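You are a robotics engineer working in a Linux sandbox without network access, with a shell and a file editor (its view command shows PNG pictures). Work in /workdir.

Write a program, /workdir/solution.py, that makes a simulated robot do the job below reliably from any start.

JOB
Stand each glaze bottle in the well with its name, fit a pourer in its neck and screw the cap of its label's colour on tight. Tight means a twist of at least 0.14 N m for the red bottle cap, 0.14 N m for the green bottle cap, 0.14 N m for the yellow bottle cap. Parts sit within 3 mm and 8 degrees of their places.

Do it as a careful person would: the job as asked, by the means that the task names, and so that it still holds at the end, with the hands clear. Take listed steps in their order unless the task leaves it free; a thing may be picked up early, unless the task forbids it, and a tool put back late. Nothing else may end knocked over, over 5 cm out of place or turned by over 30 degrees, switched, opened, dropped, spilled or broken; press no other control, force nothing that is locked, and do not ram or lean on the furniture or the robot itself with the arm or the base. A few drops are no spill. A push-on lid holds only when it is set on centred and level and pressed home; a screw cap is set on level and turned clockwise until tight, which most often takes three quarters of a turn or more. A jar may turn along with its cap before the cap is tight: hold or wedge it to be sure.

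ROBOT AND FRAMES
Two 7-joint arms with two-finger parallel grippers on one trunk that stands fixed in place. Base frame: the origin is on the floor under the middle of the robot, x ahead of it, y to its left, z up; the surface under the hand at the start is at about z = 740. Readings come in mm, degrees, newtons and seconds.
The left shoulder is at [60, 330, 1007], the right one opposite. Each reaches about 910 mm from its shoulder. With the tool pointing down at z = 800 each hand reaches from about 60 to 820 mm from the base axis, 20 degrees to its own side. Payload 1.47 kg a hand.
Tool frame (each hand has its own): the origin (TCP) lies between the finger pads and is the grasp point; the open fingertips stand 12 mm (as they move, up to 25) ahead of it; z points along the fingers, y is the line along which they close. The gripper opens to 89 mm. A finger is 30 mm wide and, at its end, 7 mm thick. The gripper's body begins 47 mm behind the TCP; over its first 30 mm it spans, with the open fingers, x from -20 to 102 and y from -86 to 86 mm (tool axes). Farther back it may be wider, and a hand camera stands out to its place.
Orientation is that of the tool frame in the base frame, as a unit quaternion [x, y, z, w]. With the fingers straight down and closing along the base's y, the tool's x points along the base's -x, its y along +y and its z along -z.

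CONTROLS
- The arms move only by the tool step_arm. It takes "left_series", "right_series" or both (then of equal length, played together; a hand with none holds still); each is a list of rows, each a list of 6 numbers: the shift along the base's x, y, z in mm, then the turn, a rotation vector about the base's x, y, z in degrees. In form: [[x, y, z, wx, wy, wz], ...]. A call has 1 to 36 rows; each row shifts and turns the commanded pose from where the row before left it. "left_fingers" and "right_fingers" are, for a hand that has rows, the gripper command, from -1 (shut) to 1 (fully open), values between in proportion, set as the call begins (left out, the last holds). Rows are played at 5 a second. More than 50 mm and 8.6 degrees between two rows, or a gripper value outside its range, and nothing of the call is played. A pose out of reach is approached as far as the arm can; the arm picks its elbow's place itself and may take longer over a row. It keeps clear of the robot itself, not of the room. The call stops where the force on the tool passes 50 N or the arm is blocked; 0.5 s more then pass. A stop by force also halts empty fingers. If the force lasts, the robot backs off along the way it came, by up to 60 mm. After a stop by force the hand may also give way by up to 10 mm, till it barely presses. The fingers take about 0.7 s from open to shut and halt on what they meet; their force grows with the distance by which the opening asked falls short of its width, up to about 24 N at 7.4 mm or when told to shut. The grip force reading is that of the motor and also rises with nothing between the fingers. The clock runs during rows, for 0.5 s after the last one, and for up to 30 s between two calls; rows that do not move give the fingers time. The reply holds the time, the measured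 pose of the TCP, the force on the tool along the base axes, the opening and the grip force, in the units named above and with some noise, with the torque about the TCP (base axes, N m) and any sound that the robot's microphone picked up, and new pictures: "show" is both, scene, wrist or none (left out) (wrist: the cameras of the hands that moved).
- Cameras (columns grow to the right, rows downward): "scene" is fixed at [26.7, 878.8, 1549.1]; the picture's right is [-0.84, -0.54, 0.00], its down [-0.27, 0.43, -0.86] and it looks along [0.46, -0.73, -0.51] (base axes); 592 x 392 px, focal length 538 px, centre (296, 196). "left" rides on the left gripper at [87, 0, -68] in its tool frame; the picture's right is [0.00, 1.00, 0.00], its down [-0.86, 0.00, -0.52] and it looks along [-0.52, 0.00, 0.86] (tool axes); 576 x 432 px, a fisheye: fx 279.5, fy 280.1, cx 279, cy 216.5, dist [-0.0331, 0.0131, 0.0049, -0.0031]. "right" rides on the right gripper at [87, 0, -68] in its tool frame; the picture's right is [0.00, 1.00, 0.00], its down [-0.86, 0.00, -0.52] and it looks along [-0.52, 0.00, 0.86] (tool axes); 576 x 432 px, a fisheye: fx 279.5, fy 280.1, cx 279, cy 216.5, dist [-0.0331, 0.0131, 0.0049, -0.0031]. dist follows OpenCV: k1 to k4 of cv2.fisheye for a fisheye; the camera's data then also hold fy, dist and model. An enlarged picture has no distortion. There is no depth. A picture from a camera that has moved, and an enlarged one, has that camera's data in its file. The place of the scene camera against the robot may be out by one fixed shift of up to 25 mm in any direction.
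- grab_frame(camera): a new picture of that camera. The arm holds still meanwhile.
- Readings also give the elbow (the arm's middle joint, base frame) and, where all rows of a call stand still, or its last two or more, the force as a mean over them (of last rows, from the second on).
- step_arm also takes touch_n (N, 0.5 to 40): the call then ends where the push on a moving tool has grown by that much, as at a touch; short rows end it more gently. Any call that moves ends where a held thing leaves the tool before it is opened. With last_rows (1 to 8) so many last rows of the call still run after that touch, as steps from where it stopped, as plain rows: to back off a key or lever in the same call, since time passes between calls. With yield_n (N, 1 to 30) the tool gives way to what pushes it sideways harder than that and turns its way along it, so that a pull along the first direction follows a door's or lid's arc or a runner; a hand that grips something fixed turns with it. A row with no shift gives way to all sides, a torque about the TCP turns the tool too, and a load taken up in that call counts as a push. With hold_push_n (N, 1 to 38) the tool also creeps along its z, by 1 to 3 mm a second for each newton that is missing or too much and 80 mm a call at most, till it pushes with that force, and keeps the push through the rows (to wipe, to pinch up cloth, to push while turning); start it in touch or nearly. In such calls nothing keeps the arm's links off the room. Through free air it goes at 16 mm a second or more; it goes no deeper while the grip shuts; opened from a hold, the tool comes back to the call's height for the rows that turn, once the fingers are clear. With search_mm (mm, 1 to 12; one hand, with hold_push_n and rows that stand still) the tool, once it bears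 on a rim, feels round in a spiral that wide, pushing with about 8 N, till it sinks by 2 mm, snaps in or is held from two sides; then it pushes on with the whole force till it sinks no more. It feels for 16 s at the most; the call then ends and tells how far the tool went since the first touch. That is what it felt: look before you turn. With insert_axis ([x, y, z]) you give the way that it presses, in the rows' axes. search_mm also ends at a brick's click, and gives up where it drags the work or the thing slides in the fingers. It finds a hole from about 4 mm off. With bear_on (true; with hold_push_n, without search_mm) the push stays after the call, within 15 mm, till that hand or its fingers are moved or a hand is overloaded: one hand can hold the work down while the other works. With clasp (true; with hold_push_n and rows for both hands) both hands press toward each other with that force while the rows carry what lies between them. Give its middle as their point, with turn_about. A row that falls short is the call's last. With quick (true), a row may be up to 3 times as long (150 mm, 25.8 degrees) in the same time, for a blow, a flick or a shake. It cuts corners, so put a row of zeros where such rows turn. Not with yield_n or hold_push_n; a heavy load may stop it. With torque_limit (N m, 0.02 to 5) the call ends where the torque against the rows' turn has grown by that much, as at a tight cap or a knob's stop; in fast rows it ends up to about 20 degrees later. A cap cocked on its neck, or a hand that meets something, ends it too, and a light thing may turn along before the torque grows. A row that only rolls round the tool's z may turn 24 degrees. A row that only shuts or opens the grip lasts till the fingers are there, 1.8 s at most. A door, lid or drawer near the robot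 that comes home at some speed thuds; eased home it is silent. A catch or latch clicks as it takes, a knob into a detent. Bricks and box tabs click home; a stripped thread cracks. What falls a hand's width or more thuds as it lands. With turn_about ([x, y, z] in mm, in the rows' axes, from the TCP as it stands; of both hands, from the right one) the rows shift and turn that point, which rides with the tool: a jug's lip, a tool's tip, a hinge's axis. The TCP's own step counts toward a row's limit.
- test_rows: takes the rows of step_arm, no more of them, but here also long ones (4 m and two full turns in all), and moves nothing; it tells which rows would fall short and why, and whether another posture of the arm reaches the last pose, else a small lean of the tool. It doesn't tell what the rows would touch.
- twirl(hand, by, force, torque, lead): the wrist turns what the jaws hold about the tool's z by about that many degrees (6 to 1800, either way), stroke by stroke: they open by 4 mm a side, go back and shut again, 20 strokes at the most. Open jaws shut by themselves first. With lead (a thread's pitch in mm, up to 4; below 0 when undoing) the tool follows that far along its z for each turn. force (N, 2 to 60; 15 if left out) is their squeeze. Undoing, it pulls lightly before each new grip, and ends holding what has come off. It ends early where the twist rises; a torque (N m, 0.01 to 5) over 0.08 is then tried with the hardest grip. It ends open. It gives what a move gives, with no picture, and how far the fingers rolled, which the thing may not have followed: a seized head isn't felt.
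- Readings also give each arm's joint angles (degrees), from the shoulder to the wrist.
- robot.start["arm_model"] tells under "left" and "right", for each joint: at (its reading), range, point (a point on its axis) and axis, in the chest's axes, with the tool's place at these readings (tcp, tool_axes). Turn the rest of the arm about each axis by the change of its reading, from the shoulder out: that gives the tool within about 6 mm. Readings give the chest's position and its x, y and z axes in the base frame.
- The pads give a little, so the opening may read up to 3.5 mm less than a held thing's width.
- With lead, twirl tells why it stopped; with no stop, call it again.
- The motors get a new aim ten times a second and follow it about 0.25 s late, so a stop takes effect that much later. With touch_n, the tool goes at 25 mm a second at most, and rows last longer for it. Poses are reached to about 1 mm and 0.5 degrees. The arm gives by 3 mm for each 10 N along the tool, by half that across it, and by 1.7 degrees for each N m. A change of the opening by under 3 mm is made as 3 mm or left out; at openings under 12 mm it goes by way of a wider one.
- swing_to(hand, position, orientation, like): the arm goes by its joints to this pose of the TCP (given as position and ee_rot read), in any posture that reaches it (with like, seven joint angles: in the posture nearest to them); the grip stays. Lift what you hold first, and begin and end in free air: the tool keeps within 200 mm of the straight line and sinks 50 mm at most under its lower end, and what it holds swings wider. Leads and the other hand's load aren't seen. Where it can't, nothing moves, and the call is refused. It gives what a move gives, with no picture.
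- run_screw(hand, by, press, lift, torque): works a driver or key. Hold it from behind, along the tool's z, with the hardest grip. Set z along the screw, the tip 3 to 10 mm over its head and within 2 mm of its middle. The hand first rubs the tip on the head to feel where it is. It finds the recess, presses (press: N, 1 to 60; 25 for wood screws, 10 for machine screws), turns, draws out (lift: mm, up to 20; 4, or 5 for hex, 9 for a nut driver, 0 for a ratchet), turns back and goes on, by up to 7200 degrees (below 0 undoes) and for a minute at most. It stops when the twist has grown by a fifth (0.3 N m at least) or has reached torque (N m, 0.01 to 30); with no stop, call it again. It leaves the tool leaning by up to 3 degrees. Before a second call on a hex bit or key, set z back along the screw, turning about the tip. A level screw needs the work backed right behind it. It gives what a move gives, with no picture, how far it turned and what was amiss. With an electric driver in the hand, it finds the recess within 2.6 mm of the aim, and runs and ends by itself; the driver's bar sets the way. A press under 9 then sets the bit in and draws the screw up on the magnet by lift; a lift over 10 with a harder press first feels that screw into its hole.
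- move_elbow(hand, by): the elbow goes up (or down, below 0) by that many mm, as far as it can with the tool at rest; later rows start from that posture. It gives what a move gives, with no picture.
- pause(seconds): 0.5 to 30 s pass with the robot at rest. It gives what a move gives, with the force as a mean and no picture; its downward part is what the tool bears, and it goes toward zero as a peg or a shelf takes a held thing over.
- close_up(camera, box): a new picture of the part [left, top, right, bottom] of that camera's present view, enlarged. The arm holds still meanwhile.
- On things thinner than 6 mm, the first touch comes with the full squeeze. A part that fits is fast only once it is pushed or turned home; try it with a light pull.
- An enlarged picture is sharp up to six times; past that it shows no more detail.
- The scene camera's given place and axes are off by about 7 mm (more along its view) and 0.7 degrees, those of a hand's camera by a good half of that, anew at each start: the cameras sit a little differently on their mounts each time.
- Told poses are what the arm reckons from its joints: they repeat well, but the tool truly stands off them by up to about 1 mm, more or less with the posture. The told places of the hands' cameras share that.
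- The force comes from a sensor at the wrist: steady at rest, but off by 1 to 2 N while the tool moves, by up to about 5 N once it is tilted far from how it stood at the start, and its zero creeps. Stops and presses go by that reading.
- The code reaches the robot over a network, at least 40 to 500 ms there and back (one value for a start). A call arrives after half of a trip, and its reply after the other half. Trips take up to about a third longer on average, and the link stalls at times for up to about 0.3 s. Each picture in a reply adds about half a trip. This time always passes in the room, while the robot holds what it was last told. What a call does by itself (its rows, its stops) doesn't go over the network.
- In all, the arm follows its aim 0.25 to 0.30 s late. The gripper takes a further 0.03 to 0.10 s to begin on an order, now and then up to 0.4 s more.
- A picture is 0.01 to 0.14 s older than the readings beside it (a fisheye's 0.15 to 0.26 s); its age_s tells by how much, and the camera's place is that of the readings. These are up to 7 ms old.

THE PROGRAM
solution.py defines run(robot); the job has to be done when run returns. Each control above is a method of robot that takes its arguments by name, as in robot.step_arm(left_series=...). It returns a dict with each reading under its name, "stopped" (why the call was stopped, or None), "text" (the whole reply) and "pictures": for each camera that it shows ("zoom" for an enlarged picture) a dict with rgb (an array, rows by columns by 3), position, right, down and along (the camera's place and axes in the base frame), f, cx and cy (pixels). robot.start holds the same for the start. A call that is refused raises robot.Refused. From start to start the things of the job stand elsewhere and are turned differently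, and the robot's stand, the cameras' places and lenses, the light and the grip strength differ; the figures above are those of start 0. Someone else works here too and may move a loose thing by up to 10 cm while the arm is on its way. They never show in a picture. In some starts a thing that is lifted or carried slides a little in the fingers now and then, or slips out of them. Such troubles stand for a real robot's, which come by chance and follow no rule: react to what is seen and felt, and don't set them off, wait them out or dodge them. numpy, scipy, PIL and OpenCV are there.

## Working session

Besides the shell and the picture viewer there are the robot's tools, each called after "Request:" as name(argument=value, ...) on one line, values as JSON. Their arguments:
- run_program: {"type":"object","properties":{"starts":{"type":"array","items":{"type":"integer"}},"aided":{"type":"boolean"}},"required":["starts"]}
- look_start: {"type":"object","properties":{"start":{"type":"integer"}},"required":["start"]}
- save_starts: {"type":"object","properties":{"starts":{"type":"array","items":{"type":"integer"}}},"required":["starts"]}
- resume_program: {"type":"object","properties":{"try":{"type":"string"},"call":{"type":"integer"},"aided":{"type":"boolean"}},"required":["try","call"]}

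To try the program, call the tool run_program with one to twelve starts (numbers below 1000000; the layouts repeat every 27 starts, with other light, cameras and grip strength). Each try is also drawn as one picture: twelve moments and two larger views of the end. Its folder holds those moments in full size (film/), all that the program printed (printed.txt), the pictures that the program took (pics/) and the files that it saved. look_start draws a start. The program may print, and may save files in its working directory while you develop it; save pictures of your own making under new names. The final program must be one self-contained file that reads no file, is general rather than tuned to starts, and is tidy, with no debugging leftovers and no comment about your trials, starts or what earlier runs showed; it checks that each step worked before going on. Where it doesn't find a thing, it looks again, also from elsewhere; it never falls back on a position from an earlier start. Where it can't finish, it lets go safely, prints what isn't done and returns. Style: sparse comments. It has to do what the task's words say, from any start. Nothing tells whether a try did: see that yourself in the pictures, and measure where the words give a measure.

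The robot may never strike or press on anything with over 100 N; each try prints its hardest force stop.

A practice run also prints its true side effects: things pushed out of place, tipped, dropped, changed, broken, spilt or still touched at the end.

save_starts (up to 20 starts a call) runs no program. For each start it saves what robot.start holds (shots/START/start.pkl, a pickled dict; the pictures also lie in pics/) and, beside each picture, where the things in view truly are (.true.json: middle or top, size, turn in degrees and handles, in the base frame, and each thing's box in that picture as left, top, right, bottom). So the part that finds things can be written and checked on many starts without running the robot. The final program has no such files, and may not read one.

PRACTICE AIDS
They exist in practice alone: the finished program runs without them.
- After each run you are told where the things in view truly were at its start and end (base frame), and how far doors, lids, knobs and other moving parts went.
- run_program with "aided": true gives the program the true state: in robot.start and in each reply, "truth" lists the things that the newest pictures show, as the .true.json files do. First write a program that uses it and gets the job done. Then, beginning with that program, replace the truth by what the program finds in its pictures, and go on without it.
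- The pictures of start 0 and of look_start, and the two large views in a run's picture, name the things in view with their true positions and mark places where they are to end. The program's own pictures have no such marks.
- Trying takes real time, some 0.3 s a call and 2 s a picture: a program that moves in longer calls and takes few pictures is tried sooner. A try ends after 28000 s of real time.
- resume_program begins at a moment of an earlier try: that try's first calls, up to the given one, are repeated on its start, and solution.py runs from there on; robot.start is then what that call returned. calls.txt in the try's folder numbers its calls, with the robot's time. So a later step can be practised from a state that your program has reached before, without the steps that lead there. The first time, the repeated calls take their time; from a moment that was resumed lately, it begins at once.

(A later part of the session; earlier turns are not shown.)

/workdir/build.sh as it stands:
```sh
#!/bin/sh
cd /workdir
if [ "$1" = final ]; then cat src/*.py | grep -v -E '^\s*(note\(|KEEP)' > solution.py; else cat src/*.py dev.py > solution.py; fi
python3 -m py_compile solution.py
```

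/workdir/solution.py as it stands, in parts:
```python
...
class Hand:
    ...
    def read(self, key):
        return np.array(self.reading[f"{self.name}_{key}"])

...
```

```bash
cd /workdir && cat tr.sh tq.sh; grep -h -o -E "stopped=[^|]{0,110}" runs/03[1-7]_*/trace.txt 2>/dev/null | sed -E 's/[0-9.]+/N/g' | sort | uniq -c | sort -rn | head -20; head -c 1500 runs/037_start5/printed.txt; ls runs/037_start5; grep -n -i "block" runs/037_start5/trace.txt | cut -c1-300
```

```text
#!/bin/sh
# tr.sh run pattern before after
grep -v close_up /workdir/runs/$1/trace.txt | grep -B$3 -A$4 -m${5:-1} -E "$2" | sed 's/ q \[[^]]*\]//; s/ M \[[^]]*\]//; s/step_arm/st/; s/{} //; s/the force on the tool changed by as much as was asked.*/TOUCH/' | tr -s ' ' | cut -c1-200
#!/bin/sh
# tq.sh run from to
awk -v a=$2 -v b=$3 '$1+0>=a{p=1} $1+0>=b{p=0} p' /workdir/runs/$1/trace.txt | grep -v -E "close_up|pause|# way 0" | sed 's/ M \[[^]]*\]//; s/step_arm/st/; s/{} //; s/ F \[[^]]*\]//; s/hardest.*//; s/the force on the tool changed by as much as was asked.*/TOUCH/' | tr -s ' ' | cut -c1-140
chilli: the white pourer is not where it was
drop white pourer [683. -87. 881.] 193
apple: the white pourer left the fingers
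drop red cap [ 478. -288.  828.] 337
cherry: the red cap left the fingers
drop yellow cap [ 490. -206.  890.] 362
chilli: the yellow cap left the fingers
drop green cap [ 405. -123.  824.] 388
apple: the green cap left the fingers
apple: stopped in row 2 (right hand): the arm was blocked (arm near the robot's body); the commanded pose is now the measured one
calls.txt
film
film.png
log.pkl
pics
printed.txt
solution.py
trace.txt
1087:772 step_arm r {} 1388.2 [418.6, 130.0, 1075.0] F [1.3, -0.2, -0.1] M [0.01, -0.02, 0.09] w 33.4 q [-35, -58, 85, 137, 9, -10, 133] stops so far: 1 stopped in row 2 (right hand): the arm was blocked (arm near the robot's body); the commanded pose is now the measured one
1089:   # SETBACK stopped in row 2 (right hand): the arm was blocked (arm near the robot's body); the commanded pose is now the measured one
1090:774 step_arm r {'touch_n': 5} 1391.6 [417.8, 130.9, 1061.9] F [1.0, -0.5, 0.5] M [-0.01, 0.03, 0.11] w 33.4 q [-36, -59, 86, 137, 10, -11, 134] stops so far: 2 stopped in row 3 (right hand): the arm was blocked (arm near the robot's body); the commanded pose is now the measured one
1094:778 step_arm r {} 1395.9 [417.8, 130.8, 1061.9] F [0.9, -0.5, 0.3] M [0.01, 0.0, 0.1] w 47.5 q [-36, -59, 86, 137, 10, -11, 134] stops so far: 3 stopped in row 1 (right hand): the arm was blocked (arm near the robot's body); the commanded pose is now the measured one
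```

```bash
cd /workdir && ./tq.sh 037_start5 745 790 | cut -c1-190; cat src/10_geometry.py
```

```text
745 swing_to r 1336.4 [358.6, -304.2, 1079.4] w 47.5 q [24, -36, -13, 129, -8, 86, 8] 
746 swing_to l 1338.4 [341.3, 39.6, 1047.0] w 88.5 q [45, -33, 1, 143, 1, 46, -1] 
 # confirm green cap [374.56 3.58 757.67] 180 lean 180 1.0
 # confirm white pourer [220.19 -82.67 752.06] 0 lean 0 0.08
 # grasp green cap [374.56 3.58] right 51 55 tilt 130 open 55.4
 # RELAY [439.15 132.72] 180 90
751 swing_to l 1356.2 [358.8, 303.3, 1079.9] w 88.5 q [5, -35, 0, 130, 0, 85, 0] 
752 swing_to r 1359.0 [399.8, -40.9, 810.7] w 47.5 q [30, 21, -10, 127, 62, 65, 35] 
753 st r {'right_fingers': 0.24494382022471917} 1360.3 [399.6, -40.9, 810.8] w 55.5 q [30, 20, -10, 127, 62, 64, 35] 
 # locate green cap 0.97 [375.24 1.71 775.06] [ 0.69 -1.87 -0.21]
756 st r {'touch_n': 6} 1363.7 [391.3, -26.6, 793.5] w 55.5 q [30, 23, -9, 127, 65, 63, 33] 
 # locate green cap 1.0 [374.95 2.08 774.86] [-0.29 0.37 1.16]
759 st r {'touch_n': 6} 1367.5 [379.5, -5.0, 775.5] w 55.5 q [31, 26, -6, 126, 68, 62, 31] 
 # locate green cap 0.98 [374.97 2. 774.95] [ 0.02 -0.08 -0.71]
762 st r {'touch_n': 8} 1370.2 [379.5, -4.9, 775.1] w 55.5 q [31, 26, -6, 126, 68, 62, 31] 
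763 st r {'touch_n': 8} 1371.2 [379.3, -5.0, 774.8] w 55.5 q [31, 26, -6, 126, 68, 61, 31] 
764 st r {'touch_n': 8} 1372.2 [379.6, -7.0, 775.0] w 55.5 q [31, 26, -6, 126, 68, 62, 31] 
765 st r {'touch_n': 8} 1373.2 [380.2, -6.5, 774.3] w 55.5 q [31, 26, -6, 126, 68, 61, 31] 
766 st r {'right_fingers': -1.0} 1374.6 [379.2, -5.2, 774.7] w 33.4 q [31, 26, -6, 126, 68, 61, 31] 
767 st r 1376.5 [378.5, -4.4, 834.5] w 33.4 q [32, 16, -7, 129, 63, 62, 40] 
 # slide green cap 0.75 [0. 0.05 0.99]
770 st r 1382.4 [378.8, -4.1, 1075.9] w 33.4 q [30, -6, -7, 116, 49, 82, 70] 
771 st r 1386.5 [419.3, 130.2, 1075.7] w 33.4 q [-35, -58, 85, 136, 9, -10, 133] 
772 st r 1388.2 [418.6, 130.0, 1075.0] w 33.4 q [-35, -58, 85, 137, 9, -10, 133] stops so far: 1 stopped in row 2 (right hand): the arm was 
 # SETBACK stopped in row 2 (right hand): the arm was blocked (arm near the robot's body); the commanded pose is now the measured one
774 st r {'touch_n': 5} 1391.6 [417.8, 130.9, 1061.9] w 33.4 q [-36, -59, 86, 137, 10, -11, 134] stops so far: 2 stopped in row 3 (right han
775 st r {'right_fingers': 0.06516853932584277} 1393.0 [417.8, 130.8, 1061.8] w 47.5 q [-36, -59, 86, 137, 10, -11, 134] heard: thud stops s
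778 st r 1395.9 [417.8, 130.8, 1061.9] w 47.5 q [-36, -59, 86, 137, 10, -11, 134] stops so far: 3 stopped in row 1 (right hand): the arm was
 # STEP screw its cap on green
780 swing_to r 1400.8 [359.2, -304.2, 1080.1] w 47.5 q [24, -36, -13, 129, -8, 86, 8] stops so far: 3
781 swing_to l 1402.8 [392.9, 153.5, 1046.5] w 88.5 q [27, -40, 1, 147, 1, 48, -1] stops so far: 3
 # confirm green cap [337.18 133.23 756.94] 90 lean 91 0.74
785 swing_to l 1407.5 [361.9, 221.4, 1047.1] w 88.5 q [20, -53, 0, 154, 0, 55, -1] stops so far: 3
 # confirm green cap [337.3 133.34 756.85] 90 lean 88 1.0
789 swing_to l 1413.4 [304.0, 67.8, 1046.3] w 88.5 q [46, -44, 1, 150, 1, 50, -1] stops so far: 3
"""Stand the glaze bottles in their wells, fit the pourers and screw the caps on."""
import itertools
from contextlib import suppress
from dataclasses import dataclass, field

import cv2
import numpy as np
from scipy import ndimage
from scipy.spatial.transform import Rotation

# Lengths in mm, angles in degrees; a pose is a 4 x 4 matrix in the base frame.
TABLE, OPEN = 740.0, 89.0
UP = np.array([0.0, 0.0, 1.0])
COLOURS = ("red", "green", "yellow")
FLAVOUR = {"red": "cherry", "green": "apple", "yellow": "chilli"}
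RACK_HALF, RACK_HEIGHT = (50.0, 125.0), 46.0
WELL_HALF, WELL_DEPTH, WELL_PLACES = 23.6, 34.0, (80.0, 0.0, -80.0)
LEAFLET_HALF = 210.0
THREAD_PITCH = 3.0


# ---------------------------------------------------------------- geometry

def pose(position=(0, 0, 0), rotation=np.eye(3)):
    matrix = np.eye(4)
    matrix[:3, :3], matrix[:3, 3] = rotation, position
    return matrix


def turn(x=0.0, y=0.0, z=0.0):
    return Rotation.from_rotvec([x, y, z], degrees=True).as_matrix()


def rotvec(rotation):
    return Rotation.from_matrix(rotation).as_rotvec(degrees=True)


def nudge(step):
    return pose(step[:3], turn(*step[3:]))


def shifted(matrix, by):
    return pose(by) @ matrix


def change(start, end):
    """The shift and turn, in base axes, that lead from one pose to the other."""
    return np.r_[(end - start)[:3, 3], rotvec(end[:3, :3] @ start[:3, :3].T)]


def between(start, end, share):
    step = share * change(start, end)
    return pose(start[:3, 3] + step[:3], turn(*step[3:]) @ start[:3, :3])


def place(matrix, points):
    return np.asarray(points) @ matrix[:3, :3].T + matrix[:3, 3]


def local(matrix, points):
    return (np.asarray(points) - matrix[:3, 3]) @ matrix[:3, :3]


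def length(vectors):
    return np.linalg.norm(vectors, axis=-1)


def unit(vectors):
    return vectors / (length(vectors)[..., None] + 1e-12)


def wrap(angle, period=360.0):
    return (angle + period / 2) % period - period / 2


def bearing(vector):
    return np.degrees(np.arctan2(vector[..., 1], vector[..., 0]))


def lean(matrix):
    return np.degrees(np.arccos(np.clip(matrix[2, 2], -1, 1)))


def levelled(matrix, height):
    return pose((*matrix[:2, 3], height), turn(z=bearing(matrix[:3, 0])))


def pointing(heading, tilt=0.0):
    """Fingers down, camera toward the heading, fingertips then swung that way by the tilt."""
    return turn(z=heading) @ turn(x=180) @ turn(y=tilt)


def from_above(tools):
    """Which tool poses point downward and close along a level line."""
    return (tools[:, 2, 2] < -0.47) & (np.abs(tools[:, 2, 1]) < 0.2)


@dataclass
class Solid:
    """A prism on its frame's z axis: a rectangle of half sizes x, y, widened by a radius."""
    frame: np.ndarray
    x: float
    y: float
    radius: float
    bottom: float
    top: float

    def distance(self, points):
        p = local(self.frame, points)
        side = self._outside(np.abs(p[..., 0]) - self.x, np.abs(p[..., 1]) - self.y) - self.radius
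        return self._outside(side, np.maximum(self.bottom - p[..., 2], p[..., 2] - self.top))

    @staticmethod
    def _outside(a, b):
        return np.hypot(np.maximum(a, 0), np.maximum(b, 0)) + np.minimum(np.maximum(a, b), 0)


def distance(solids, points):
    nearest = np.full(np.shape(points)[:-1], 1e3)
    for solid in solids:
        nearest = np.minimum(nearest, solid.distance(points))
    return nearest


def in_sight(points, eye, solids):
    steps = np.minimum(np.geomspace(3, 300, 48), length(eye - points)[:, None])
    return distance(solids, points[:, None] + unit(eye - points)[:, None] * steps[..., None]).min(1) > -0.4


def balls(xs, ys, zs, radius):
    return [(*centre, radius) for centre in itertools.product(xs, ys, zs)]


def fingertip(width):
    """How far the fingertips stand ahead of the TCP at this opening."""
    return np.sqrt(55.0 ** 2 - (width / 2 - 9) ** 2) - 30.0


def hand_balls(width):
    """The gripper and wrist as balls (x, y, z, radius) in the tool frame."""
    a, tip = width / 2, fingertip(width)
    both = np.array([-1.0, 1.0])
    return np.array(
        balls((-12, -6, 0, 6, 12), both * (a + 3.5), tip - np.array([3.5, 10, 19, 29, 39]), 3.7)
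        + balls((-4, 4), both * (a + 9), tip - np.array([15, 25, 35]), 6)
        + balls((-8, 8), both * (a + 11), [tip - 47], 8)
        + balls((-7, 7), both * (a + 20), [tip - 55], 8)
        + balls((-7, 7), both * (a + 29), [tip - 63], 8)
        + balls([0], both * (48 + 0.36 * width), [-41 - 0.32 * width], 9)
        + balls([0], both * (48 + 0.2 * width), [-58 - 0.25 * width], 9)
        + balls((-8, 15), (-37, -12, 12, 37), [-65], 17)
        + balls((-10, 13), (-32, -11, 11, 32), [-90], 22)
        + balls((-13, 13), (-27, 0, 27), (-115, -140), 25)
        + balls([-47], (-9, 9), (-95, -113), 16)
        + balls([0], both * 46, [-170], 12)
        + balls([0], [0], (-172, -205, -245, -280), 44)
        + [(90, 0, -86, 22), (60, 0, -110, 12)])


class Linkage:
    """Kinematics and rough shape of one arm."""

    def __init__(self, start, name):
        model = start["arm_model"][name]
        chest = pose(start["chest position"], np.transpose(start["chest axes"]))
        self.rest = np.array(model["at"])
        self.limits = np.array(model["range"]) + (6, -6)
        self.points = place(chest, model["point"])
        self.axes = unit(np.array(model["axis"]) @ chest[:3, :3].T)
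        self.tool = chest @ pose(model["tcp"], turn(*rotvec(np.transpose(model["tool_axes"]))))
        self.shoulder = self.points[0]
        self.sense = np.sign(self.axes[0, 2])
        self.swivel = -15.0 if name == "right" else 0.0   # leans the elbow away from the wall

    def chain(self, joints):
        """Points and axes of all joints, and the tool pose, for rows of joint angles."""
        frame = np.tile(np.eye(4), (len(joints), 1, 1))
        points, axes = [], []
        for point, axis, angle in zip(self.points, self.axes, (joints - self.rest).T):
            points.append(frame[:, :3, :3] @ point + frame[:, :3, 3])
            axes.append(frame[:, :3, :3] @ axis)
            step = np.tile(np.eye(4), (len(joints), 1, 1))
            step[:, :3, :3] = Rotation.from_rotvec(np.outer(angle, axis), degrees=True).as_matrix()
            step[:, :3, 3] = point - step[:, :3, :3] @ point
            frame = frame @ step
        return np.stack(points, 1), np.stack(axes, 1), frame @ self.tool

    def misses(self, joints, goals):
        """What is left of the way to the tool poses, how each joint changes that, and which are reached."""
        points, axes, tool = self.chain(joints)
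        twist = np.cross(tool[:, :3, :3], goals[:, :3, :3], axis=1).sum(2) / 2
        miss = np.c_[(goals - tool)[:, :3, 3] / 5, np.degrees(twist)]
        sweep = np.cross(axes, tool[:, None, :3, 3] - points) * np.pi / 180 / 5
        stretch = length(points[:, 4] - self.shoulder)
        return miss, np.concatenate([sweep, axes], 2), (length(miss) < 0.2) & (stretch < 642) & (stretch > 230)

    def advance(self, joints, goals, pull=np.zeros(7)):
        """The joint angles one step nearer to the tool poses and, by the pull, to the favoured posture."""
        miss, jacobian, _ = self.misses(joints, goals)
        normal = jacobian @ jacobian.transpose(0, 2, 1) + np.diag(pull + 0.004)
        drive = (jacobian @ miss[..., None])[..., 0] + pull * (np.eye(7)[2] * self.swivel - joints)
        step = np.linalg.solve(normal, drive[..., None])[..., 0]
        step *= 25 / np.maximum(np.abs(step).max(1, keepdims=True), 25)
        return np.clip(joints + step, *self.limits.T)

    def solve(self, goals):
        """Elbow-up joint angles for the tool poses, and which of them are reached."""
        goals = np.asarray(goals)
        azimuth = bearing(goals[:, :3, 3] - 200 * goals[:, :3, 2] - self.shoulder)
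        joints = np.tile([0.0, 15.0, self.swivel, 105.0, 0.0, 55.0, 0.0], (len(goals), 1))
        joints[:, 0] = self.sense * azimuth - 0.7 * self.swivel
        joints[:, 6] = self.sense * wrap(azimuth - bearing(goals[:, :3, 1]) - 90)
        for count in range(23):
            joints = self.advance(joints, goals, np.array([0, 0, 1, 0, 0.1, 0, 0]) * 0.05 * 0.64 ** count)
        return joints, self.misses(joints, goals)[2]

    def follow(self, joints, goals):
        """The same for one pose after the other, as rows are played: with the least change of the joints."""
        path = [joints[None]]
        for goal in goals:
            path.append(self.advance(self.advance(path[-1], goal[None]), goal[None]))
        path = np.concatenate(path[1:])
        return path, self.misses(path, np.asarray(goals))[2]

    def shape(self, joints, hand):
        """Centres of the arm's and the hand's balls for rows of joint angles, and their radii."""
        points, axes, tool = self.chain(joints)
        shoulder, elbow, wrist = points[:, 0], points[:, 3], points[:, 4]
        forearm = axes[:, 4] * np.sum((elbow - wrist) * axes[:, 4], 1, keepdims=True)
        inner, outer, flank = self.sense * axes[:, 1], -self.sense * axes[:, 3], self.sense * axes[:, 5]
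        arm = [(shoulder + 80 * inner, 54), (elbow, 54), (elbow + 80 * outer, 50),
               (wrist + 0.92 * forearm + 10 * outer, 56), (wrist + 0.76 * forearm, 48),
               (wrist + 0.6 * forearm, 46), (wrist + 0.45 * forearm - 20 * flank, 44),
               (wrist + 0.3 * forearm - 60 * flank, 40), (wrist + 0.15 * forearm - 75 * flank, 42),
               (wrist - 72 * flank, 48), (wrist, 48), (wrist + 45 * flank, 48)]
        held = hand[:, :3] @ tool[:, :3, :3].transpose(0, 2, 1) + tool[:, None, :3, 3]
        centres = np.concatenate([np.stack([centre for centre, _ in arm], 1), held], 1)
        return centres, np.r_[[radius for _, radius in arm], hand[:, 3]]
```

```bash
cd /workdir && ./build.sh final && wc solution.py && awk 'length>120{print FILENAME": "FNR": "length}' solution.py; grep -n -E "note\(|KEEP|REC\b|truth|open\(|pickle" solution.py; python3 -m pyflakes solution.py 2>&1 | head; python3 - <<'E'
import ast,re,collections
src=open('solution.py').read()
t=ast.parse(src)
names=[]
for n in ast.walk(t):
    if isinstance(n,(ast.FunctionDef,ast.ClassDef)): names.append(n.name)
    elif isinstance(n,ast.Name) and isinstance(n.ctx,ast.Store): names.append(n.id)
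    elif isinstance(n,ast.Attribute) and isinstance(n.ctx,ast.Store): names.append(n.attr)
    elif isinstance(n,ast.arg): names.append(n.arg)
for n in sorted(set(names)):
    if len(re.findall(r'\b'+n+r'\b',src))<2: print('unused',n)
# unused locals / args per function
for f in ast.walk(t):
    if isinstance(f,ast.FunctionDef):
        st={n.id for n in ast.walk(f) if isinstance(n,ast.Name) and isinstance(n.ctx,ast.Store)}|{a.arg for a in f.args.args}
        ld={n.id for n in ast.walk(f) if isinstance(n,ast.Name) and isinstance(n.ctx,ast.Load)}
        u=st-ld-{'_','self'}
        if u: print(f.name,u)
E
```

```text
 1651  9345 78471 solution.py
python3.13: No module named pyflakes
unused __str__
unused run
pourer_outline {'colour'}
```

```bash
cd /workdir && ./build.sh final && md5sum solution.py && cp -r src tmp/src_038 && ls runs | tail -5
```

```text
90d17c85550fd81ab5108b105f5733ff  solution.py
037_start17
037_start20
037_start3
037_start5
037_start6
```

Request:
run_program(starts=[500,501,502,503,504,505,506,507,508,509,510,511])

```text
start 500: the program ran to its end; ended at 809 s after 429 calls; force stops 0; side effects: none; picture: runs/038_start500/film.png
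truly, at the start (base frame, mm): cherry glaze bottle middle [663.0, 109.0, 804.0], turned 56.0 degrees; white pourer middle [717.0, 31.0, 752.0], turned 132.0 degrees; apple glaze bottle middle [640.0, -117.0, 804.0], turned -49.0 degrees; white pourer middle [441.0, -163.0, 752.0], turned -135.0 degrees; chilli glaze bottle middle [478.0, 181.0, 804.0], turned -138.0 degrees; white pourer middle [568.0, -419.0, 752.0], turned 99.0 degrees; red bottle cap middle [407.0, -366.0, 757.0], turned -66.0 degrees; green bottle cap middle [348.0, -160.0, 757.0], turned 23.0 degrees; yellow bottle cap middle [651.0, -196.0, 757.0], turned -29.0 degrees; ripe cherry middle [533.0, 338.0, 754.0], turned -115.0 degrees; ripe cherry middle [587.0, 340.0, 754.0], turned 44.0 degrees; brass thumb nut middle [673.0, 302.0, 759.0], turned -90.0 degrees; coil spring middle [725.0, 302.0, 777.0], turned -90.0 degrees; ripe cherry middle [533.0, 391.0, 754.0], turned 178.0 degrees; brass thumb nut middle [673.0, 354.0, 759.0], turned -90.0 degrees; ripe cherry middle [587.0, 389.0, 754.0], turned -23.0 degrees
truly, at the end (base frame, mm): cherry glaze bottle middle [525.0, -35.0, 816.0], turned 2.0 degrees; white pourer middle [525.0, -115.0, 883.0], turned 115.0 degrees; apple glaze bottle middle [525.0, -115.0, 816.0], turned 2.0 degrees; white pourer middle [525.0, -196.0, 883.0], turned 77.0 degrees; chilli glaze bottle middle [525.0, -195.0, 816.0], turned -179.0 degrees; white pourer middle [526.0, -35.0, 883.0], turned 68.0 degrees; red bottle cap middle [525.0, -35.0, 883.0], turned -65.0 degrees; green bottle cap middle [525.0, -115.0, 883.0], turned 9.0 degrees; yellow bottle cap middle [525.0, -195.0, 883.0], turned -12.0 degrees; ripe cherry middle [533.0, 338.0, 754.0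], turned -115.0 degrees; ripe cherry middle [533.0, 391.0, 754.0], turned 178.0 degrees; ripe cherry middle [534.0, 443.0, 754.0], turned 111.0 degrees; ripe cherry middle [587.0, 340.0, 754.0], turned 44.0 degrees; shallow cherry dish middle [560.0, 390.0, 746.0], turned -90.0 degrees; ripe cherry middle [587.0, 389.0, 754.0], turned -23.0 degrees; ripe cherry middle [585.0, 440.0, 754.0], turned -90.0 degrees

start 501: the program ran to its end; ended at 763 s after 423 calls; force stops 0; side effects: none; picture: runs/038_start501/film.png
truly, at the start (base frame, mm): cherry glaze bottle middle [757.0, -78.0, 804.0], turned -31.0 degrees; white pourer middle [662.0, 51.0, 752.0], turned 96.0 degrees; apple glaze bottle middle [498.0, 33.0, 804.0], turned 12.0 degrees; white pourer middle [518.0, -254.0, 752.0], turned -155.0 degrees; chilli glaze bottle middle [549.0, 114.0, 804.0], turned 39.0 degrees; white pourer middle [538.0, -115.0, 752.0], turned -60.0 degrees; red bottle cap middle [691.0, -314.0, 757.0], turned -110.0 degrees; green bottle cap middle [796.0, -303.0, 757.0], turned 116.0 degrees; yellow bottle cap middle [538.0, -309.0, 757.0], turned 75.0 degrees; ripe cherry middle [633.0, 338.0, 754.0], turned -115.0 degrees; ripe cherry middle [687.0, 340.0, 754.0], turned 44.0 degrees; ripe cherry middle [633.0, 391.0, 754.0], turned 178.0 degrees; shallow cherry dish middle [660.0, 390.0, 746.0], turned -90.0 degrees
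truly, at the end (base frame, mm): cherry glaze bottle middle [625.0, -34.0, 816.0], turned 1.0 degrees; white pourer middle [625.0, -115.0, 883.0], turned 67.0 degrees; apple glaze bottle middle [625.0, -115.0, 816.0], turned 91.0 degrees; white pourer middle [625.0, -34.0, 883.0], turned -109.0 degrees; chilli glaze bottle middle [624.0, -195.0, 816.0], turned 0.0 degrees; white pourer middle [624.0, -194.0, 883.0], turned 164.0 degrees; red bottle cap middle [625.0, -34.0, 883.0], turned -78.0 degrees; green bottle cap middle [625.0, -115.0, 883.0], turned 131.0 degrees; yellow bottle cap middle [624.0, -195.0, 883.0], turned 89.0 degrees; ripe cherry middle [633.0, 338.0, 754.0], turned -115.0 degrees; ripe cherry middle [633.0, 391.0, 754.0], turned 178.0 degrees; ripe cherry middle [634.0, 443.0, 754.0], turned 111.0 degrees

start 502: the program ran to its end; ended at 1106 s after 715 calls; force stops 0; side effects: none; picture: runs/038_start502/film.png
truly, at the start (base frame, mm): cherry glaze bottle middle [744.0, 220.0, 804.0], turned 147.0 degrees; white pourer middle [678.0, -316.0, 752.0], turned -31.0 degrees; apple glaze bottle middle [647.0, 185.0, 804.0], turned 65.0 degrees; white pourer middle [678.0, -85.0, 752.0], turned -128.0 degrees; chilli glaze bottle middle [567.0, 220.0, 804.0], turned 67.0 degrees; white pourer middle [773.0, -208.0, 752.0], turned -21.0 degrees; red bottle cap middle [749.0, 31.0, 757.0], turned -138.0 degrees; green bottle cap middle [637.0, -415.0, 757.0], turned 101.0 degrees; yellow bottle cap middle [700.0, -230.0, 757.0], turned -133.0 degrees; ripe cherry middle [583.0, 388.0, 754.0], turned -115.0 degrees; ripe cherry middle [583.0, 441.0, 754.0], turned 178.0 degrees; ripe cherry middle [637.0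, 390.0, 754.0], turned 44.0 degrees; shallow cherry dish middle [610.0, 440.0, 746.0], turned -90.0 degrees; ripe cherry middle [637.0, 439.0, 754.0], turned -23.0 degrees; ripe cherry middle [584.0, 493.0, 754.0], turned 111.0 degrees; brass thumb nut middle [723.0, 352.0, 759.0], turned -90.0 degrees
truly, at the end (base frame, mm): cherry glaze bottle middle [575.0, 15.0, 816.0], turned 90.0 degrees; white pourer middle [678.0, -316.0, 752.0], turned -31.0 degrees; apple glaze bottle middle [575.0, -65.0, 816.0], turned 0.0 degrees; white pourer middle [575.0, -146.0, 883.0], turned -127.0 degrees; chilli glaze bottle middle [575.0, -145.0, 816.0], turned 90.0 degrees; white pourer middle [773.0, -208.0, 752.0], turned -21.0 degrees; red bottle cap middle [749.0, 31.0, 757.0], turned -138.0 degrees; green bottle cap middle [637.0, -415.0, 757.0], turned 101.0 degrees; yellow bottle cap middle [700.0, -230.0, 757.0], turned -133.0 degrees; ripe cherry middle [583.0, 388.0, 754.0], turned -115.0 degrees; ripe cherry middle [583.0, 441.0, 754.0], turned 178.0 degrees; ripe cherry middle [637.0, 390.0, 754.0], turned 44.0 degrees; ripe cherry middle [584.0, 493.0, 754.0], turned 111.0 degrees; shallow cherry dish middle [610.0, 440.0, 746.0], turned -90.0 degrees; ripe cherry middle [637.0, 439.0, 754.0], turned -23.0 degrees
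apple: no white pourer is in sight
cherry: no white pourer is in sight
apple: no white pourer is in sight
cherry: no white pourer is in sight
apple: no white pourer is in sight
cherry: no white pourer is in sight
apple: no white pourer is in sight
cherry: no white pourer is in sight
apple: no white pourer is in sight
cherry: no white pourer is in sight
apple: no white pourer is in sight
cherry: no white pourer is in sight
apple: no white pourer is in sight
cherry: no white pourer is in sight
apple: no white pourer is in sight
cherry: no white pourer is in sight
chilli: no yellow cap is in sight
chilli: no yellow cap is in sight
chilli: no yellow cap is in sight
chilli: no yellow cap is in sight
chilli: no yellow cap is in sight
chilli: no yellow cap is in sight
chilli: no yellow cap is in sight
chilli: no yellow cap is in sight
Not done for the cherry bottle: fit its pourer, screw its cap on.
Not done for the apple bottle: fit its pourer, screw its cap on.
Not done for the chilli bottle: screw its cap on.

start 503: the program ran to its end; ended at 930 s after 415 calls; force stops 0; side effects: none; picture: runs/038_start503/film.png
truly, at the start (base frame, mm): cherry glaze bottle middle [669.0, 187.0, 804.0], turned -11.0 degrees; white pourer middle [594.0, -68.0, 752.0], turned -7.0 degrees; apple glaze bottle middle [667.0, -11.0, 804.0], turned -58.0 degrees; white pourer middle [625.0, -279.0, 752.0], turned 96.0 degrees; chilli glaze bottle middle [392.0, 167.0, 804.0], turned 75.0 degrees; white pourer middle [639.0, -431.0, 752.0], turned -101.0 degrees; red bottle cap middle [634.0, -191.0, 757.0], turned -13.0 degrees; green bottle cap middle [518.0, -340.0, 757.0], turned -164.0 degrees; yellow bottle cap middle [694.0, -211.0, 757.0], turned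 -116.0 degrees; ripe cherry middle [533.0, 388.0, 754.0], turned -115.0 degrees; ripe cherry middle [587.0, 389.0, 754.0], turned 44.0 degrees; ripe cherry middle [533.0, 440.0, 754.0], turned 178.0 degrees; brass thumb nut middle [673.0, 352.0, 759.0], turned -90.0 degrees; ripe cherry middle [587.0, 439.0, 754.0], turned -23.0 degrees; shallow cherry dish middle [560.0, 440.0, 746.0], turned -90.0 degrees; coil spring middle [725.0, 352.0, 777.0], turned -90.0 degrees
truly, at the end (base frame, mm): cherry glaze bottle middle [525.0, 15.0, 816.0], turned -90.0 degrees; white pourer middle [525.0, -145.0, 883.0], turned 11.0 degrees; apple glaze bottle middle [525.0, -65.0, 816.0], turned -90.0 degrees; white pourer middle [525.0, -64.0, 883.0], turned 125.0 degrees; chilli glaze bottle middle [525.0, -145.0, 816.0], turned 2.0 degrees; white pourer middle [525.0, 15.0, 883.0], turned -55.0 degrees; red bottle cap middle [525.0, 15.0, 883.0], turned 18.0 degrees; green bottle cap middle [525.0, -65.0, 883.0], turned 166.0 degrees; yellow bottle cap middle [525.0, -145.0, 883.0], turned -128.0 degrees; ripe cherry middle [533.0, 388.0, 754.0], turned -115.0 degrees; ripe cherry middle [533.0, 440.0, 754.0], turned 178.0 degrees; ripe cherry middle [587.0, 389.0, 754.0], turned 44.0 degrees; ripe cherry middle [534.0, 493.0, 754.0], turned 111.0 degrees; shallow cherry dish middle [560.0, 440.0, 746.0], turned -90.0 degrees; ripe cherry middle [587.0, 439.0, 754.0], turned -23.0 degrees; ripe cherry middle [586.0, 490.0, 754.0], turned -90.0 degrees

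start 504: the program ran to its end; ended at 795 s after 415 calls; force stops 0; side effects: none; picture: runs/038_start504/film.png
truly, at the start (base frame, mm): cherry glaze bottle middle [695.0, 224.0, 804.0], turned -28.0 degrees; white pourer middle [578.0, -385.0, 752.0], turned 94.0 degrees; apple glaze bottle middle [622.0, 66.0, 804.0], turned 174.0 degrees; white pourer middle [640.0, -6.0, 752.0], turned -145.0 degrees; chilli glaze bottle middle [569.0, 290.0, 804.0], turned -54.0 degrees; white pourer middle [686.0, -367.0, 752.0], turned 180.0 degrees; red bottle cap middle [595.0, -225.0, 757.0], turned 59.0 degrees; green bottle cap middle [680.0, -269.0, 757.0], turned 8.0 degrees; yellow bottle cap middle [386.0, -356.0, 757.0], turned -166.0 degrees; ripe cherry middle [533.0, 388.0, 754.0], turned -115.0 degrees; ripe cherry middle [587.0, 389.0, 754.0], turned 44.0 degrees; ripe cherry middle [533.0, 440.0, 754.0], turned 178.0 degrees; brass thumb nut middle [673.0, 352.0, 759.0], turned -90.0 degrees; ripe cherry middle [587.0, 439.0, 754.0], turned -23.0 degrees; shallow cherry dish middle [560.0, 440.0, 746.0], turned -90.0 degrees; coil spring middle [725.0, 352.0, 777.0], turned -90.0 degrees
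truly, at the end (base frame, mm): cherry glaze bottle middle [524.0, 15.0, 816.0], turned -89.0 degrees; white pourer middle [525.0, -65.0, 883.0], turned 128.0 degrees; apple glaze bottle middle [525.0, -65.0, 816.0], turned 92.0 degrees; white pourer middle [526.0, -144.0, 883.0], turned -158.0 degrees; chilli glaze bottle middle [525.0, -144.0, 816.0], turned -179.0 degrees; white pourer middle [524.0, 16.0, 883.0], turned 153.0 degrees; red bottle cap middle [524.0, 15.0, 883.0], turned 14.0 degrees; green bottle cap middle [525.0, -65.0, 883.0], turned 41.0 degrees; yellow bottle cap middle [525.0, -144.0, 883.0], turned 150.0 degrees; ripe cherry middle [533.0, 388.0, 754.0], turned -115.0 degrees; ripe cherry middle [533.0, 440.0, 754.0], turned 178.0 degrees; ripe cherry middle [587.0, 389.0, 754.0], turned 44.0 degrees; ripe cherry middle [534.0, 493.0, 754.0], turned 111.0 degrees; shallow cherry dish middle [560.0, 440.0, 746.0], turned -90.0 degrees; ripe cherry middle [587.0, 439.0, 754.0], turned -23.0 degrees; ripe cherry middle [586.0, 490.0, 754.0], turned -90.0 degrees
apple: the green cap is not where it was

start 505: the program ran to its end; ended at 774 s after 398 calls; force stops 0; side effects: none; picture: runs/038_start505/film.png
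truly, at the start (base frame, mm): cherry glaze bottle middle [799.0, -34.0, 804.0], turned -89.0 degrees; white pourer middle [526.0, -174.0, 752.0], turned -132.0 degrees; apple glaze bottle middle [601.0, 157.0, 804.0], turned 138.0 degrees; white pourer middle [494.0, -407.0, 752.0], turned -137.0 degrees; chilli glaze bottle middle [669.0, 45.0, 804.0], turned -91.0 degrees; white pourer middle [870.0, -498.0, 752.0], turned -86.0 degrees; red bottle cap middle [729.0, -117.0, 757.0], turned -36.0 degrees; green bottle cap middle [762.0, -234.0, 757.0], turned 98.0 degrees; yellow bottle cap middle [762.0, -472.0, 757.0], turned 94.0 degrees; ripe cherry middle [633.0, 288.0, 754.0], turned -115.0 degrees; ripe cherry middle [633.0, 341.0, 754.0], turned 178.0 degrees; ripe cherry middle [687.0, 290.0, 754.0], turned 44.0 degrees; shallow cherry dish middle [660.0, 340.0, 746.0], turned -90.0 degrees; ripe cherry middle [687.0, 339.0, 754.0], turned -23.0 degrees; ripe cherry middle [634.0, 393.0, 754.0], turned 111.0 degrees; brass thumb nut middle [773.0, 252.0, 759.0], turned -90.0 degrees
truly, at the end (base frame, mm): cherry glaze bottle middle [625.0, -84.0, 816.0], turned 179.0 degrees; white pourer middle [625.0, -245.0, 883.0], turned 109.0 degrees; apple glaze bottle middle [625.0, -165.0, 816.0], turned -1.0 degrees; white pourer middle [626.0, -165.0, 883.0], turned -106.0 degrees; chilli glaze bottle middle [625.0, -245.0, 816.0], turned -90.0 degrees; white pourer middle [625.0, -84.0, 883.0], turned -116.0 degrees; red bottle cap middle [625.0, -84.0, 883.0], turned -36.0 degrees; green bottle cap middle [625.0, -165.0, 883.0], turned 112.0 degrees; yellow bottle cap middle [625.0, -245.0, 883.0], turned 34.0 degrees; ripe cherry middle [633.0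, 288.0, 754.0], turned -115.0 degrees; ripe cherry middle [633.0, 341.0, 754.0], turned 178.0 degrees; ripe cherry middle [634.0, 393.0, 754.0], turned 111.0 degrees

start 506: the program ran to its end; ended at 825 s after 404 calls; force stops 0; side effects: none; picture: runs/038_start506/film.png
truly, at the start (base frame, mm): cherry glaze bottle middle [674.0, 123.0, 804.0], turned -164.0 degrees; white pourer middle [916.0, -290.0, 752.0], turned 16.0 degrees; apple glaze bottle middle [627.0, 244.0, 804.0], turned 166.0 degrees; white pourer middle [671.0, -246.0, 752.0], turned 3.0 degrees; chilli glaze bottle middle [758.0, 55.0, 804.0], turned 72.0 degrees; white pourer middle [559.0, -444.0, 752.0], turned -27.0 degrees; red bottle cap middle [683.0, -54.0, 757.0], turned 68.0 degrees; green bottle cap middle [420.0, -210.0, 757.0], turned -87.0 degrees; yellow bottle cap middle [587.0, -278.0, 757.0], turned -117.0 degrees
truly, at the end (base frame, mm): cherry glaze bottle middle [575.0, 15.0, 816.0], turned 92.0 degrees; apple glaze bottle middle [575.0, -65.0, 816.0], turned 88.0 degrees; white pourer middle [575.0, -145.0, 883.0], turned 22.0 degrees; chilli glaze bottle middle [575.0, -145.0, 816.0], turned 92.0 degrees; white pourer middle [575.0, -65.0, 883.0], turned 47.0 degrees; red bottle cap middle [575.0, 15.0, 883.0], turned 84.0 degrees; green bottle cap middle [575.0, -65.0, 883.0], turned -74.0 degrees; yellow bottle cap middle [575.0, -145.0, 883.0], turned -99.0 degrees; ripe cherry middle [583.0, 388.0, 754.0], turned -115.0 degrees; ripe cherry middle [583.0, 441.0, 754.0], turned 178.0 degrees; ripe cherry middle [584.0, 493.0, 754.0], turned 111.0 degrees; shallow cherry dish middle [610.0, 440.0, 746.0], turned -90.0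 degrees; ripe cherry middle [637.0, 439.0, 754.0], turned -23.0 degrees

start 507: the program ran to its end; ended at 846 s after 422 calls; force stops 0; side effects: none; picture: runs/038_start507/film.png
truly, at the start (base frame, mm): cherry glaze bottle middle [785.0, 157.0, 804.0], turned 93.0 degrees; white pourer middle [525.0, -165.0, 752.0], turned -83.0 degrees; apple glaze bottle middle [562.0, 121.0, 804.0], turned 140.0 degrees; white pourer middle [780.0, -68.0, 752.0], turned -5.0 degrees; chilli glaze bottle middle [683.0, 41.0, 804.0], turned -60.0 degrees; white pourer middle [666.0, -331.0, 752.0], turned 86.0 degrees; red bottle cap middle [522.0, -367.0, 757.0], turned 124.0 degrees; green bottle cap middle [724.0, -97.0, 757.0], turned -61.0 degrees; yellow bottle cap middle [637.0, -435.0, 757.0], turned 15.0 degrees; ripe cherry middle [633.0, 338.0, 754.0], turned -115.0 degrees; ripe cherry middle [687.0, 340.0, 754.0], turned 44.0 degrees; ripe cherry middle [633.0, 391.0, 754.0], turned 178.0 degrees
truly, at the end (base frame, mm): cherry glaze bottle middle [626.0, -34.0, 816.0], turned 0.0 degrees; white pourer middle [624.0, -194.0, 883.0], turned -7.0 degrees; apple glaze bottle middle [625.0, -115.0, 816.0], turned 180.0 degrees; white pourer middle [625.0, -115.0, 883.0], turned -6.0 degrees; chilli glaze bottle middle [625.0, -195.0, 816.0], turned -89.0 degrees; white pourer middle [626.0, -34.0, 883.0], turned 122.0 degrees; red bottle cap middle [626.0, -34.0, 883.0], turned 167.0 degrees; green bottle cap middle [625.0, -115.0, 883.0], turned -61.0 degrees; yellow bottle cap middle [625.0, -195.0, 883.0], turned 46.0 degrees; ripe cherry middle [633.0, 338.0, 754.0], turned -115.0 degrees; ripe cherry middle [633.0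, 391.0, 754.0], turned 178.0 degrees; ripe cherry middle [634.0, 443.0, 754.0], turned 111.0 degrees
cherry: the red cap is not where it was

start 508: the program ran to its end; ended at 875 s after 414 calls; force stops 0; side effects: none; picture: runs/038_start508/film.png
truly, at the start (base frame, mm): cherry glaze bottle middle [563.0, -74.0, 804.0], turned -71.0 degrees; white pourer middle [586.0, -277.0, 752.0], turned 1.0 degrees; apple glaze bottle middle [727.0, -354.0, 804.0], turned -179.0 degrees; white pourer middle [806.0, -155.0, 752.0], turned 62.0 degrees; chilli glaze bottle middle [720.0, 147.0, 804.0], turned -16.0 degrees; white pourer middle [769.0, -296.0, 752.0], turned 54.0 degrees; red bottle cap middle [570.0, -368.0, 757.0], turned -118.0 degrees; green bottle cap middle [850.0, -375.0, 757.0], turned -35.0 degrees; yellow bottle cap middle [639.0, -467.0, 757.0], turned -10.0 degrees
truly, at the end (base frame, mm): cherry glaze bottle middle [675.0, -84.0, 816.0], turned 1.0 degrees; white pourer middle [675.0, -245.0, 883.0], turned 31.0 degrees; apple glaze bottle middle [675.0, -164.0, 816.0], turned -89.0 degrees; white pourer middle [676.0, -164.0, 883.0], turned 78.0 degrees; chilli glaze bottle middle [675.0, -245.0, 816.0], turned 180.0 degrees; red bottle cap middle [675.0, -84.0, 883.0], turned -88.0 degrees; green bottle cap middle [675.0, -164.0, 883.0], turned -18.0 degrees; yellow bottle cap middle [675.0, -245.0, 883.0], turned 21.0 degrees

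start 509: the program ran to its end; ended at 764 s after 416 calls; force stops 0; side effects: none; picture: runs/038_start509/film.png
truly, at the start (base frame, mm): cherry glaze bottle middle [706.0, -158.0, 804.0], turned -25.0 degrees; white pourer middle [629.0, -396.0, 752.0], turned -158.0 degrees; apple glaze bottle middle [778.0, -291.0, 804.0], turned -49.0 degrees; white pourer middle [684.0, -52.0, 752.0], turned -40.0 degrees; chilli glaze bottle middle [616.0, 25.0, 804.0], turned 43.0 degrees; white pourer middle [653.0, -271.0, 752.0], turned -9.0 degrees; red bottle cap middle [543.0, -452.0, 757.0], turned -61.0 degrees; green bottle cap middle [557.0, -529.0, 757.0], turned 78.0 degrees; yellow bottle cap middle [843.0, -575.0, 757.0], turned -126.0 degrees; ripe cherry middle [583.0, 238.0, 754.0], turned -115.0 degrees; ripe cherry middle [637.0, 240.0, 754.0], turned 44.0 degrees; ripe cherry middle [583.0, 291.0, 754.0], turned 178.0 degrees; brass thumb nut middle [723.0, 202.0, 759.0], turned -90.0 degrees; shallow cherry dish middle [610.0, 290.0, 746.0], turned -90.0 degrees; ripe cherry middle [637.0, 289.0, 754.0], turned -23.0 degrees; coil spring middle [775.0, 202.0, 777.0], turned -90.0 degrees
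truly, at the end (base frame, mm): cherry glaze bottle middle [575.0, -135.0, 816.0], turned 90.0 degrees; white pourer middle [575.0, -215.0, 883.0], turned -127.0 degrees; apple glaze bottle middle [575.0, -215.0, 816.0], turned -89.0 degrees; white pourer middle [574.0, -135.0, 883.0], turned -42.0 degrees; chilli glaze bottle middle [575.0, -295.0, 816.0], turned 0.0 degrees; white pourer middle [575.0, -295.0, 883.0], turned -8.0 degrees; red bottle cap middle [575.0, -135.0, 883.0], turned -31.0 degrees; green bottle cap middle [575.0, -215.0, 883.0], turned 34.0 degrees; yellow bottle cap middle [575.0, -295.0, 883.0], turned 173.0 degrees; ripe cherry middle [583.0, 291.0, 754.0], turned 178.0 degrees; ripe cherry middle [584.0, 343.0, 754.0], turned 111.0 degrees; ripe cherry middle [583.0, 238.0, 754.0], turned -115.0 degrees; shallow cherry dish middle [610.0, 290.0, 746.0], turned -90.0 degrees; ripe cherry middle [637.0, 289.0, 754.0], turned -23.0 degrees; ripe cherry middle [636.0, 340.0, 754.0], turned -90.0 degrees; ripe cherry middle [637.0, 240.0, 754.0], turned 44.0 degrees

start 510: the program ran to its end; ended at 896 s after 419 calls; force stops 0; side effects: none; picture: runs/038_start510/film.png
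truly, at the start (base frame, mm): cherry glaze bottle middle [530.0, 155.0, 804.0], turned -18.0 degrees; white pourer middle [726.0, -304.0, 752.0], turned -116.0 degrees; apple glaze bottle middle [672.0, 218.0, 804.0], turned -178.0 degrees; white pourer middle [765.0, 2.0, 752.0], turned -6.0 degrees; chilli glaze bottle middle [682.0, 152.0, 804.0], turned -10.0 degrees; white pourer middle [726.0, -170.0, 752.0], turned 120.0 degrees; red bottle cap middle [457.0, -229.0, 757.0], turned 90.0 degrees; green bottle cap middle [583.0, -253.0, 757.0], turned -75.0 degrees; yellow bottle cap middle [692.0, -85.0, 757.0], turned -79.0 degrees; ripe cherry middle [583.0, 388.0, 754.0], turned -115.0 degrees; ripe cherry middle [637.0, 390.0, 754.0], turned 44.0 degrees; ripe cherry middle [583.0, 441.0, 754.0], turned 178.0 degrees; brass thumb nut middle [723.0, 352.0, 759.0], turned -90.0 degrees; shallow cherry dish middle [610.0, 440.0, 746.0], turned -90.0 degrees; ripe cherry middle [637.0, 439.0, 754.0], turned -23.0 degrees; ripe cherry middle [584.0, 493.0, 754.0], turned 111.0 degrees
truly, at the end (base frame, mm): cherry glaze bottle middle [575.0, 16.0, 816.0], turned -89.0 degrees; white pourer middle [575.0, 16.0, 883.0], turned -87.0 degrees; apple glaze bottle middle [575.0, -65.0, 816.0], turned 91.0 degrees; chilli glaze bottle middle [575.0, -145.0, 816.0], turned 91.0 degrees; white pourer middle [575.0, -145.0, 883.0], turned 119.0 degrees; red bottle cap middle [575.0, 16.0, 883.0], turned 105.0 degrees; green bottle cap middle [575.0, -65.0, 883.0], turned 1.0 degrees; yellow bottle cap middle [575.0, -145.0, 883.0], turned -78.0 degrees; ripe cherry middle [583.0, 388.0, 754.0], turned -115.0 degrees; ripe cherry middle [583.0, 441.0, 754.0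], turned 178.0 degrees; ripe cherry middle [637.0, 390.0, 754.0], turned 44.0 degrees; ripe cherry middle [584.0, 493.0, 754.0], turned 111.0 degrees; shallow cherry dish middle [610.0, 440.0, 746.0], turned -90.0 degrees; ripe cherry middle [637.0, 439.0, 754.0], turned -23.0 degrees

start 511: the program ran to its end; ended at 819 s after 436 calls; force stops 0; side effects: none; picture: runs/038_start511/film.png
truly, at the start (base frame, mm): cherry glaze bottle middle [468.0, 189.0, 804.0], turned -87.0 degrees; white pourer middle [631.0, -314.0, 752.0], turned -102.0 degrees; apple glaze bottle middle [660.0, 195.0, 804.0], turned -118.0 degrees; white pourer middle [676.0, -70.0, 752.0], turned 47.0 degrees; chilli glaze bottle middle [678.0, -137.0, 804.0], turned -157.0 degrees; white pourer middle [489.0, -248.0, 752.0], turned -117.0 degrees; red bottle cap middle [688.0, -331.0, 757.0], turned 134.0 degrees; green bottle cap middle [666.0, -237.0, 757.0], turned 48.0 degrees; yellow bottle cap middle [767.0, -37.0, 757.0], turned 88.0 degrees; ripe cherry middle [583.0, 388.0, 754.0], turned -115.0 degrees; ripe cherry middle [637.0, 390.0, 754.0], turned 44.0 degrees; ripe cherry middle [583.0, 441.0, 754.0], turned 178.0 degrees
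truly, at the end (base frame, mm): cherry glaze bottle middle [575.0, 16.0, 816.0], turned -180.0 degrees; white pourer middle [574.0, -65.0, 883.0], turned -41.0 degrees; apple glaze bottle middle [575.0, -65.0, 816.0], turned 180.0 degrees; white pourer middle [575.0, -145.0, 883.0], turned 46.0 degrees; chilli glaze bottle middle [575.0, -145.0, 816.0], turned -180.0 degrees; white pourer middle [575.0, 16.0, 883.0], turned -96.0 degrees; red bottle cap middle [575.0, 16.0, 883.0], turned 105.0 degrees; green bottle cap middle [575.0, -65.0, 883.0], turned 77.0 degrees; yellow bottle cap middle [575.0, -145.0, 883.0], turned 73.0 degrees; ripe cherry middle [583.0, 388.0, 754.0], turned -115.0 degrees; ripe cherry middle [583.0, 441.0, 754.0], turned 178.0 degrees; ripe cherry middle [637.0, 390.0, 754.0], turned 44.0 degrees; ripe cherry middle [584.0, 493.0, 754.0], turned 111.0 degrees; shallow cherry dish middle [610.0, 440.0, 746.0], turned -90.0 degrees; ripe cherry middle [637.0, 439.0, 754.0], turned -23.0 degrees
apple: the white pourer is not where it was
```

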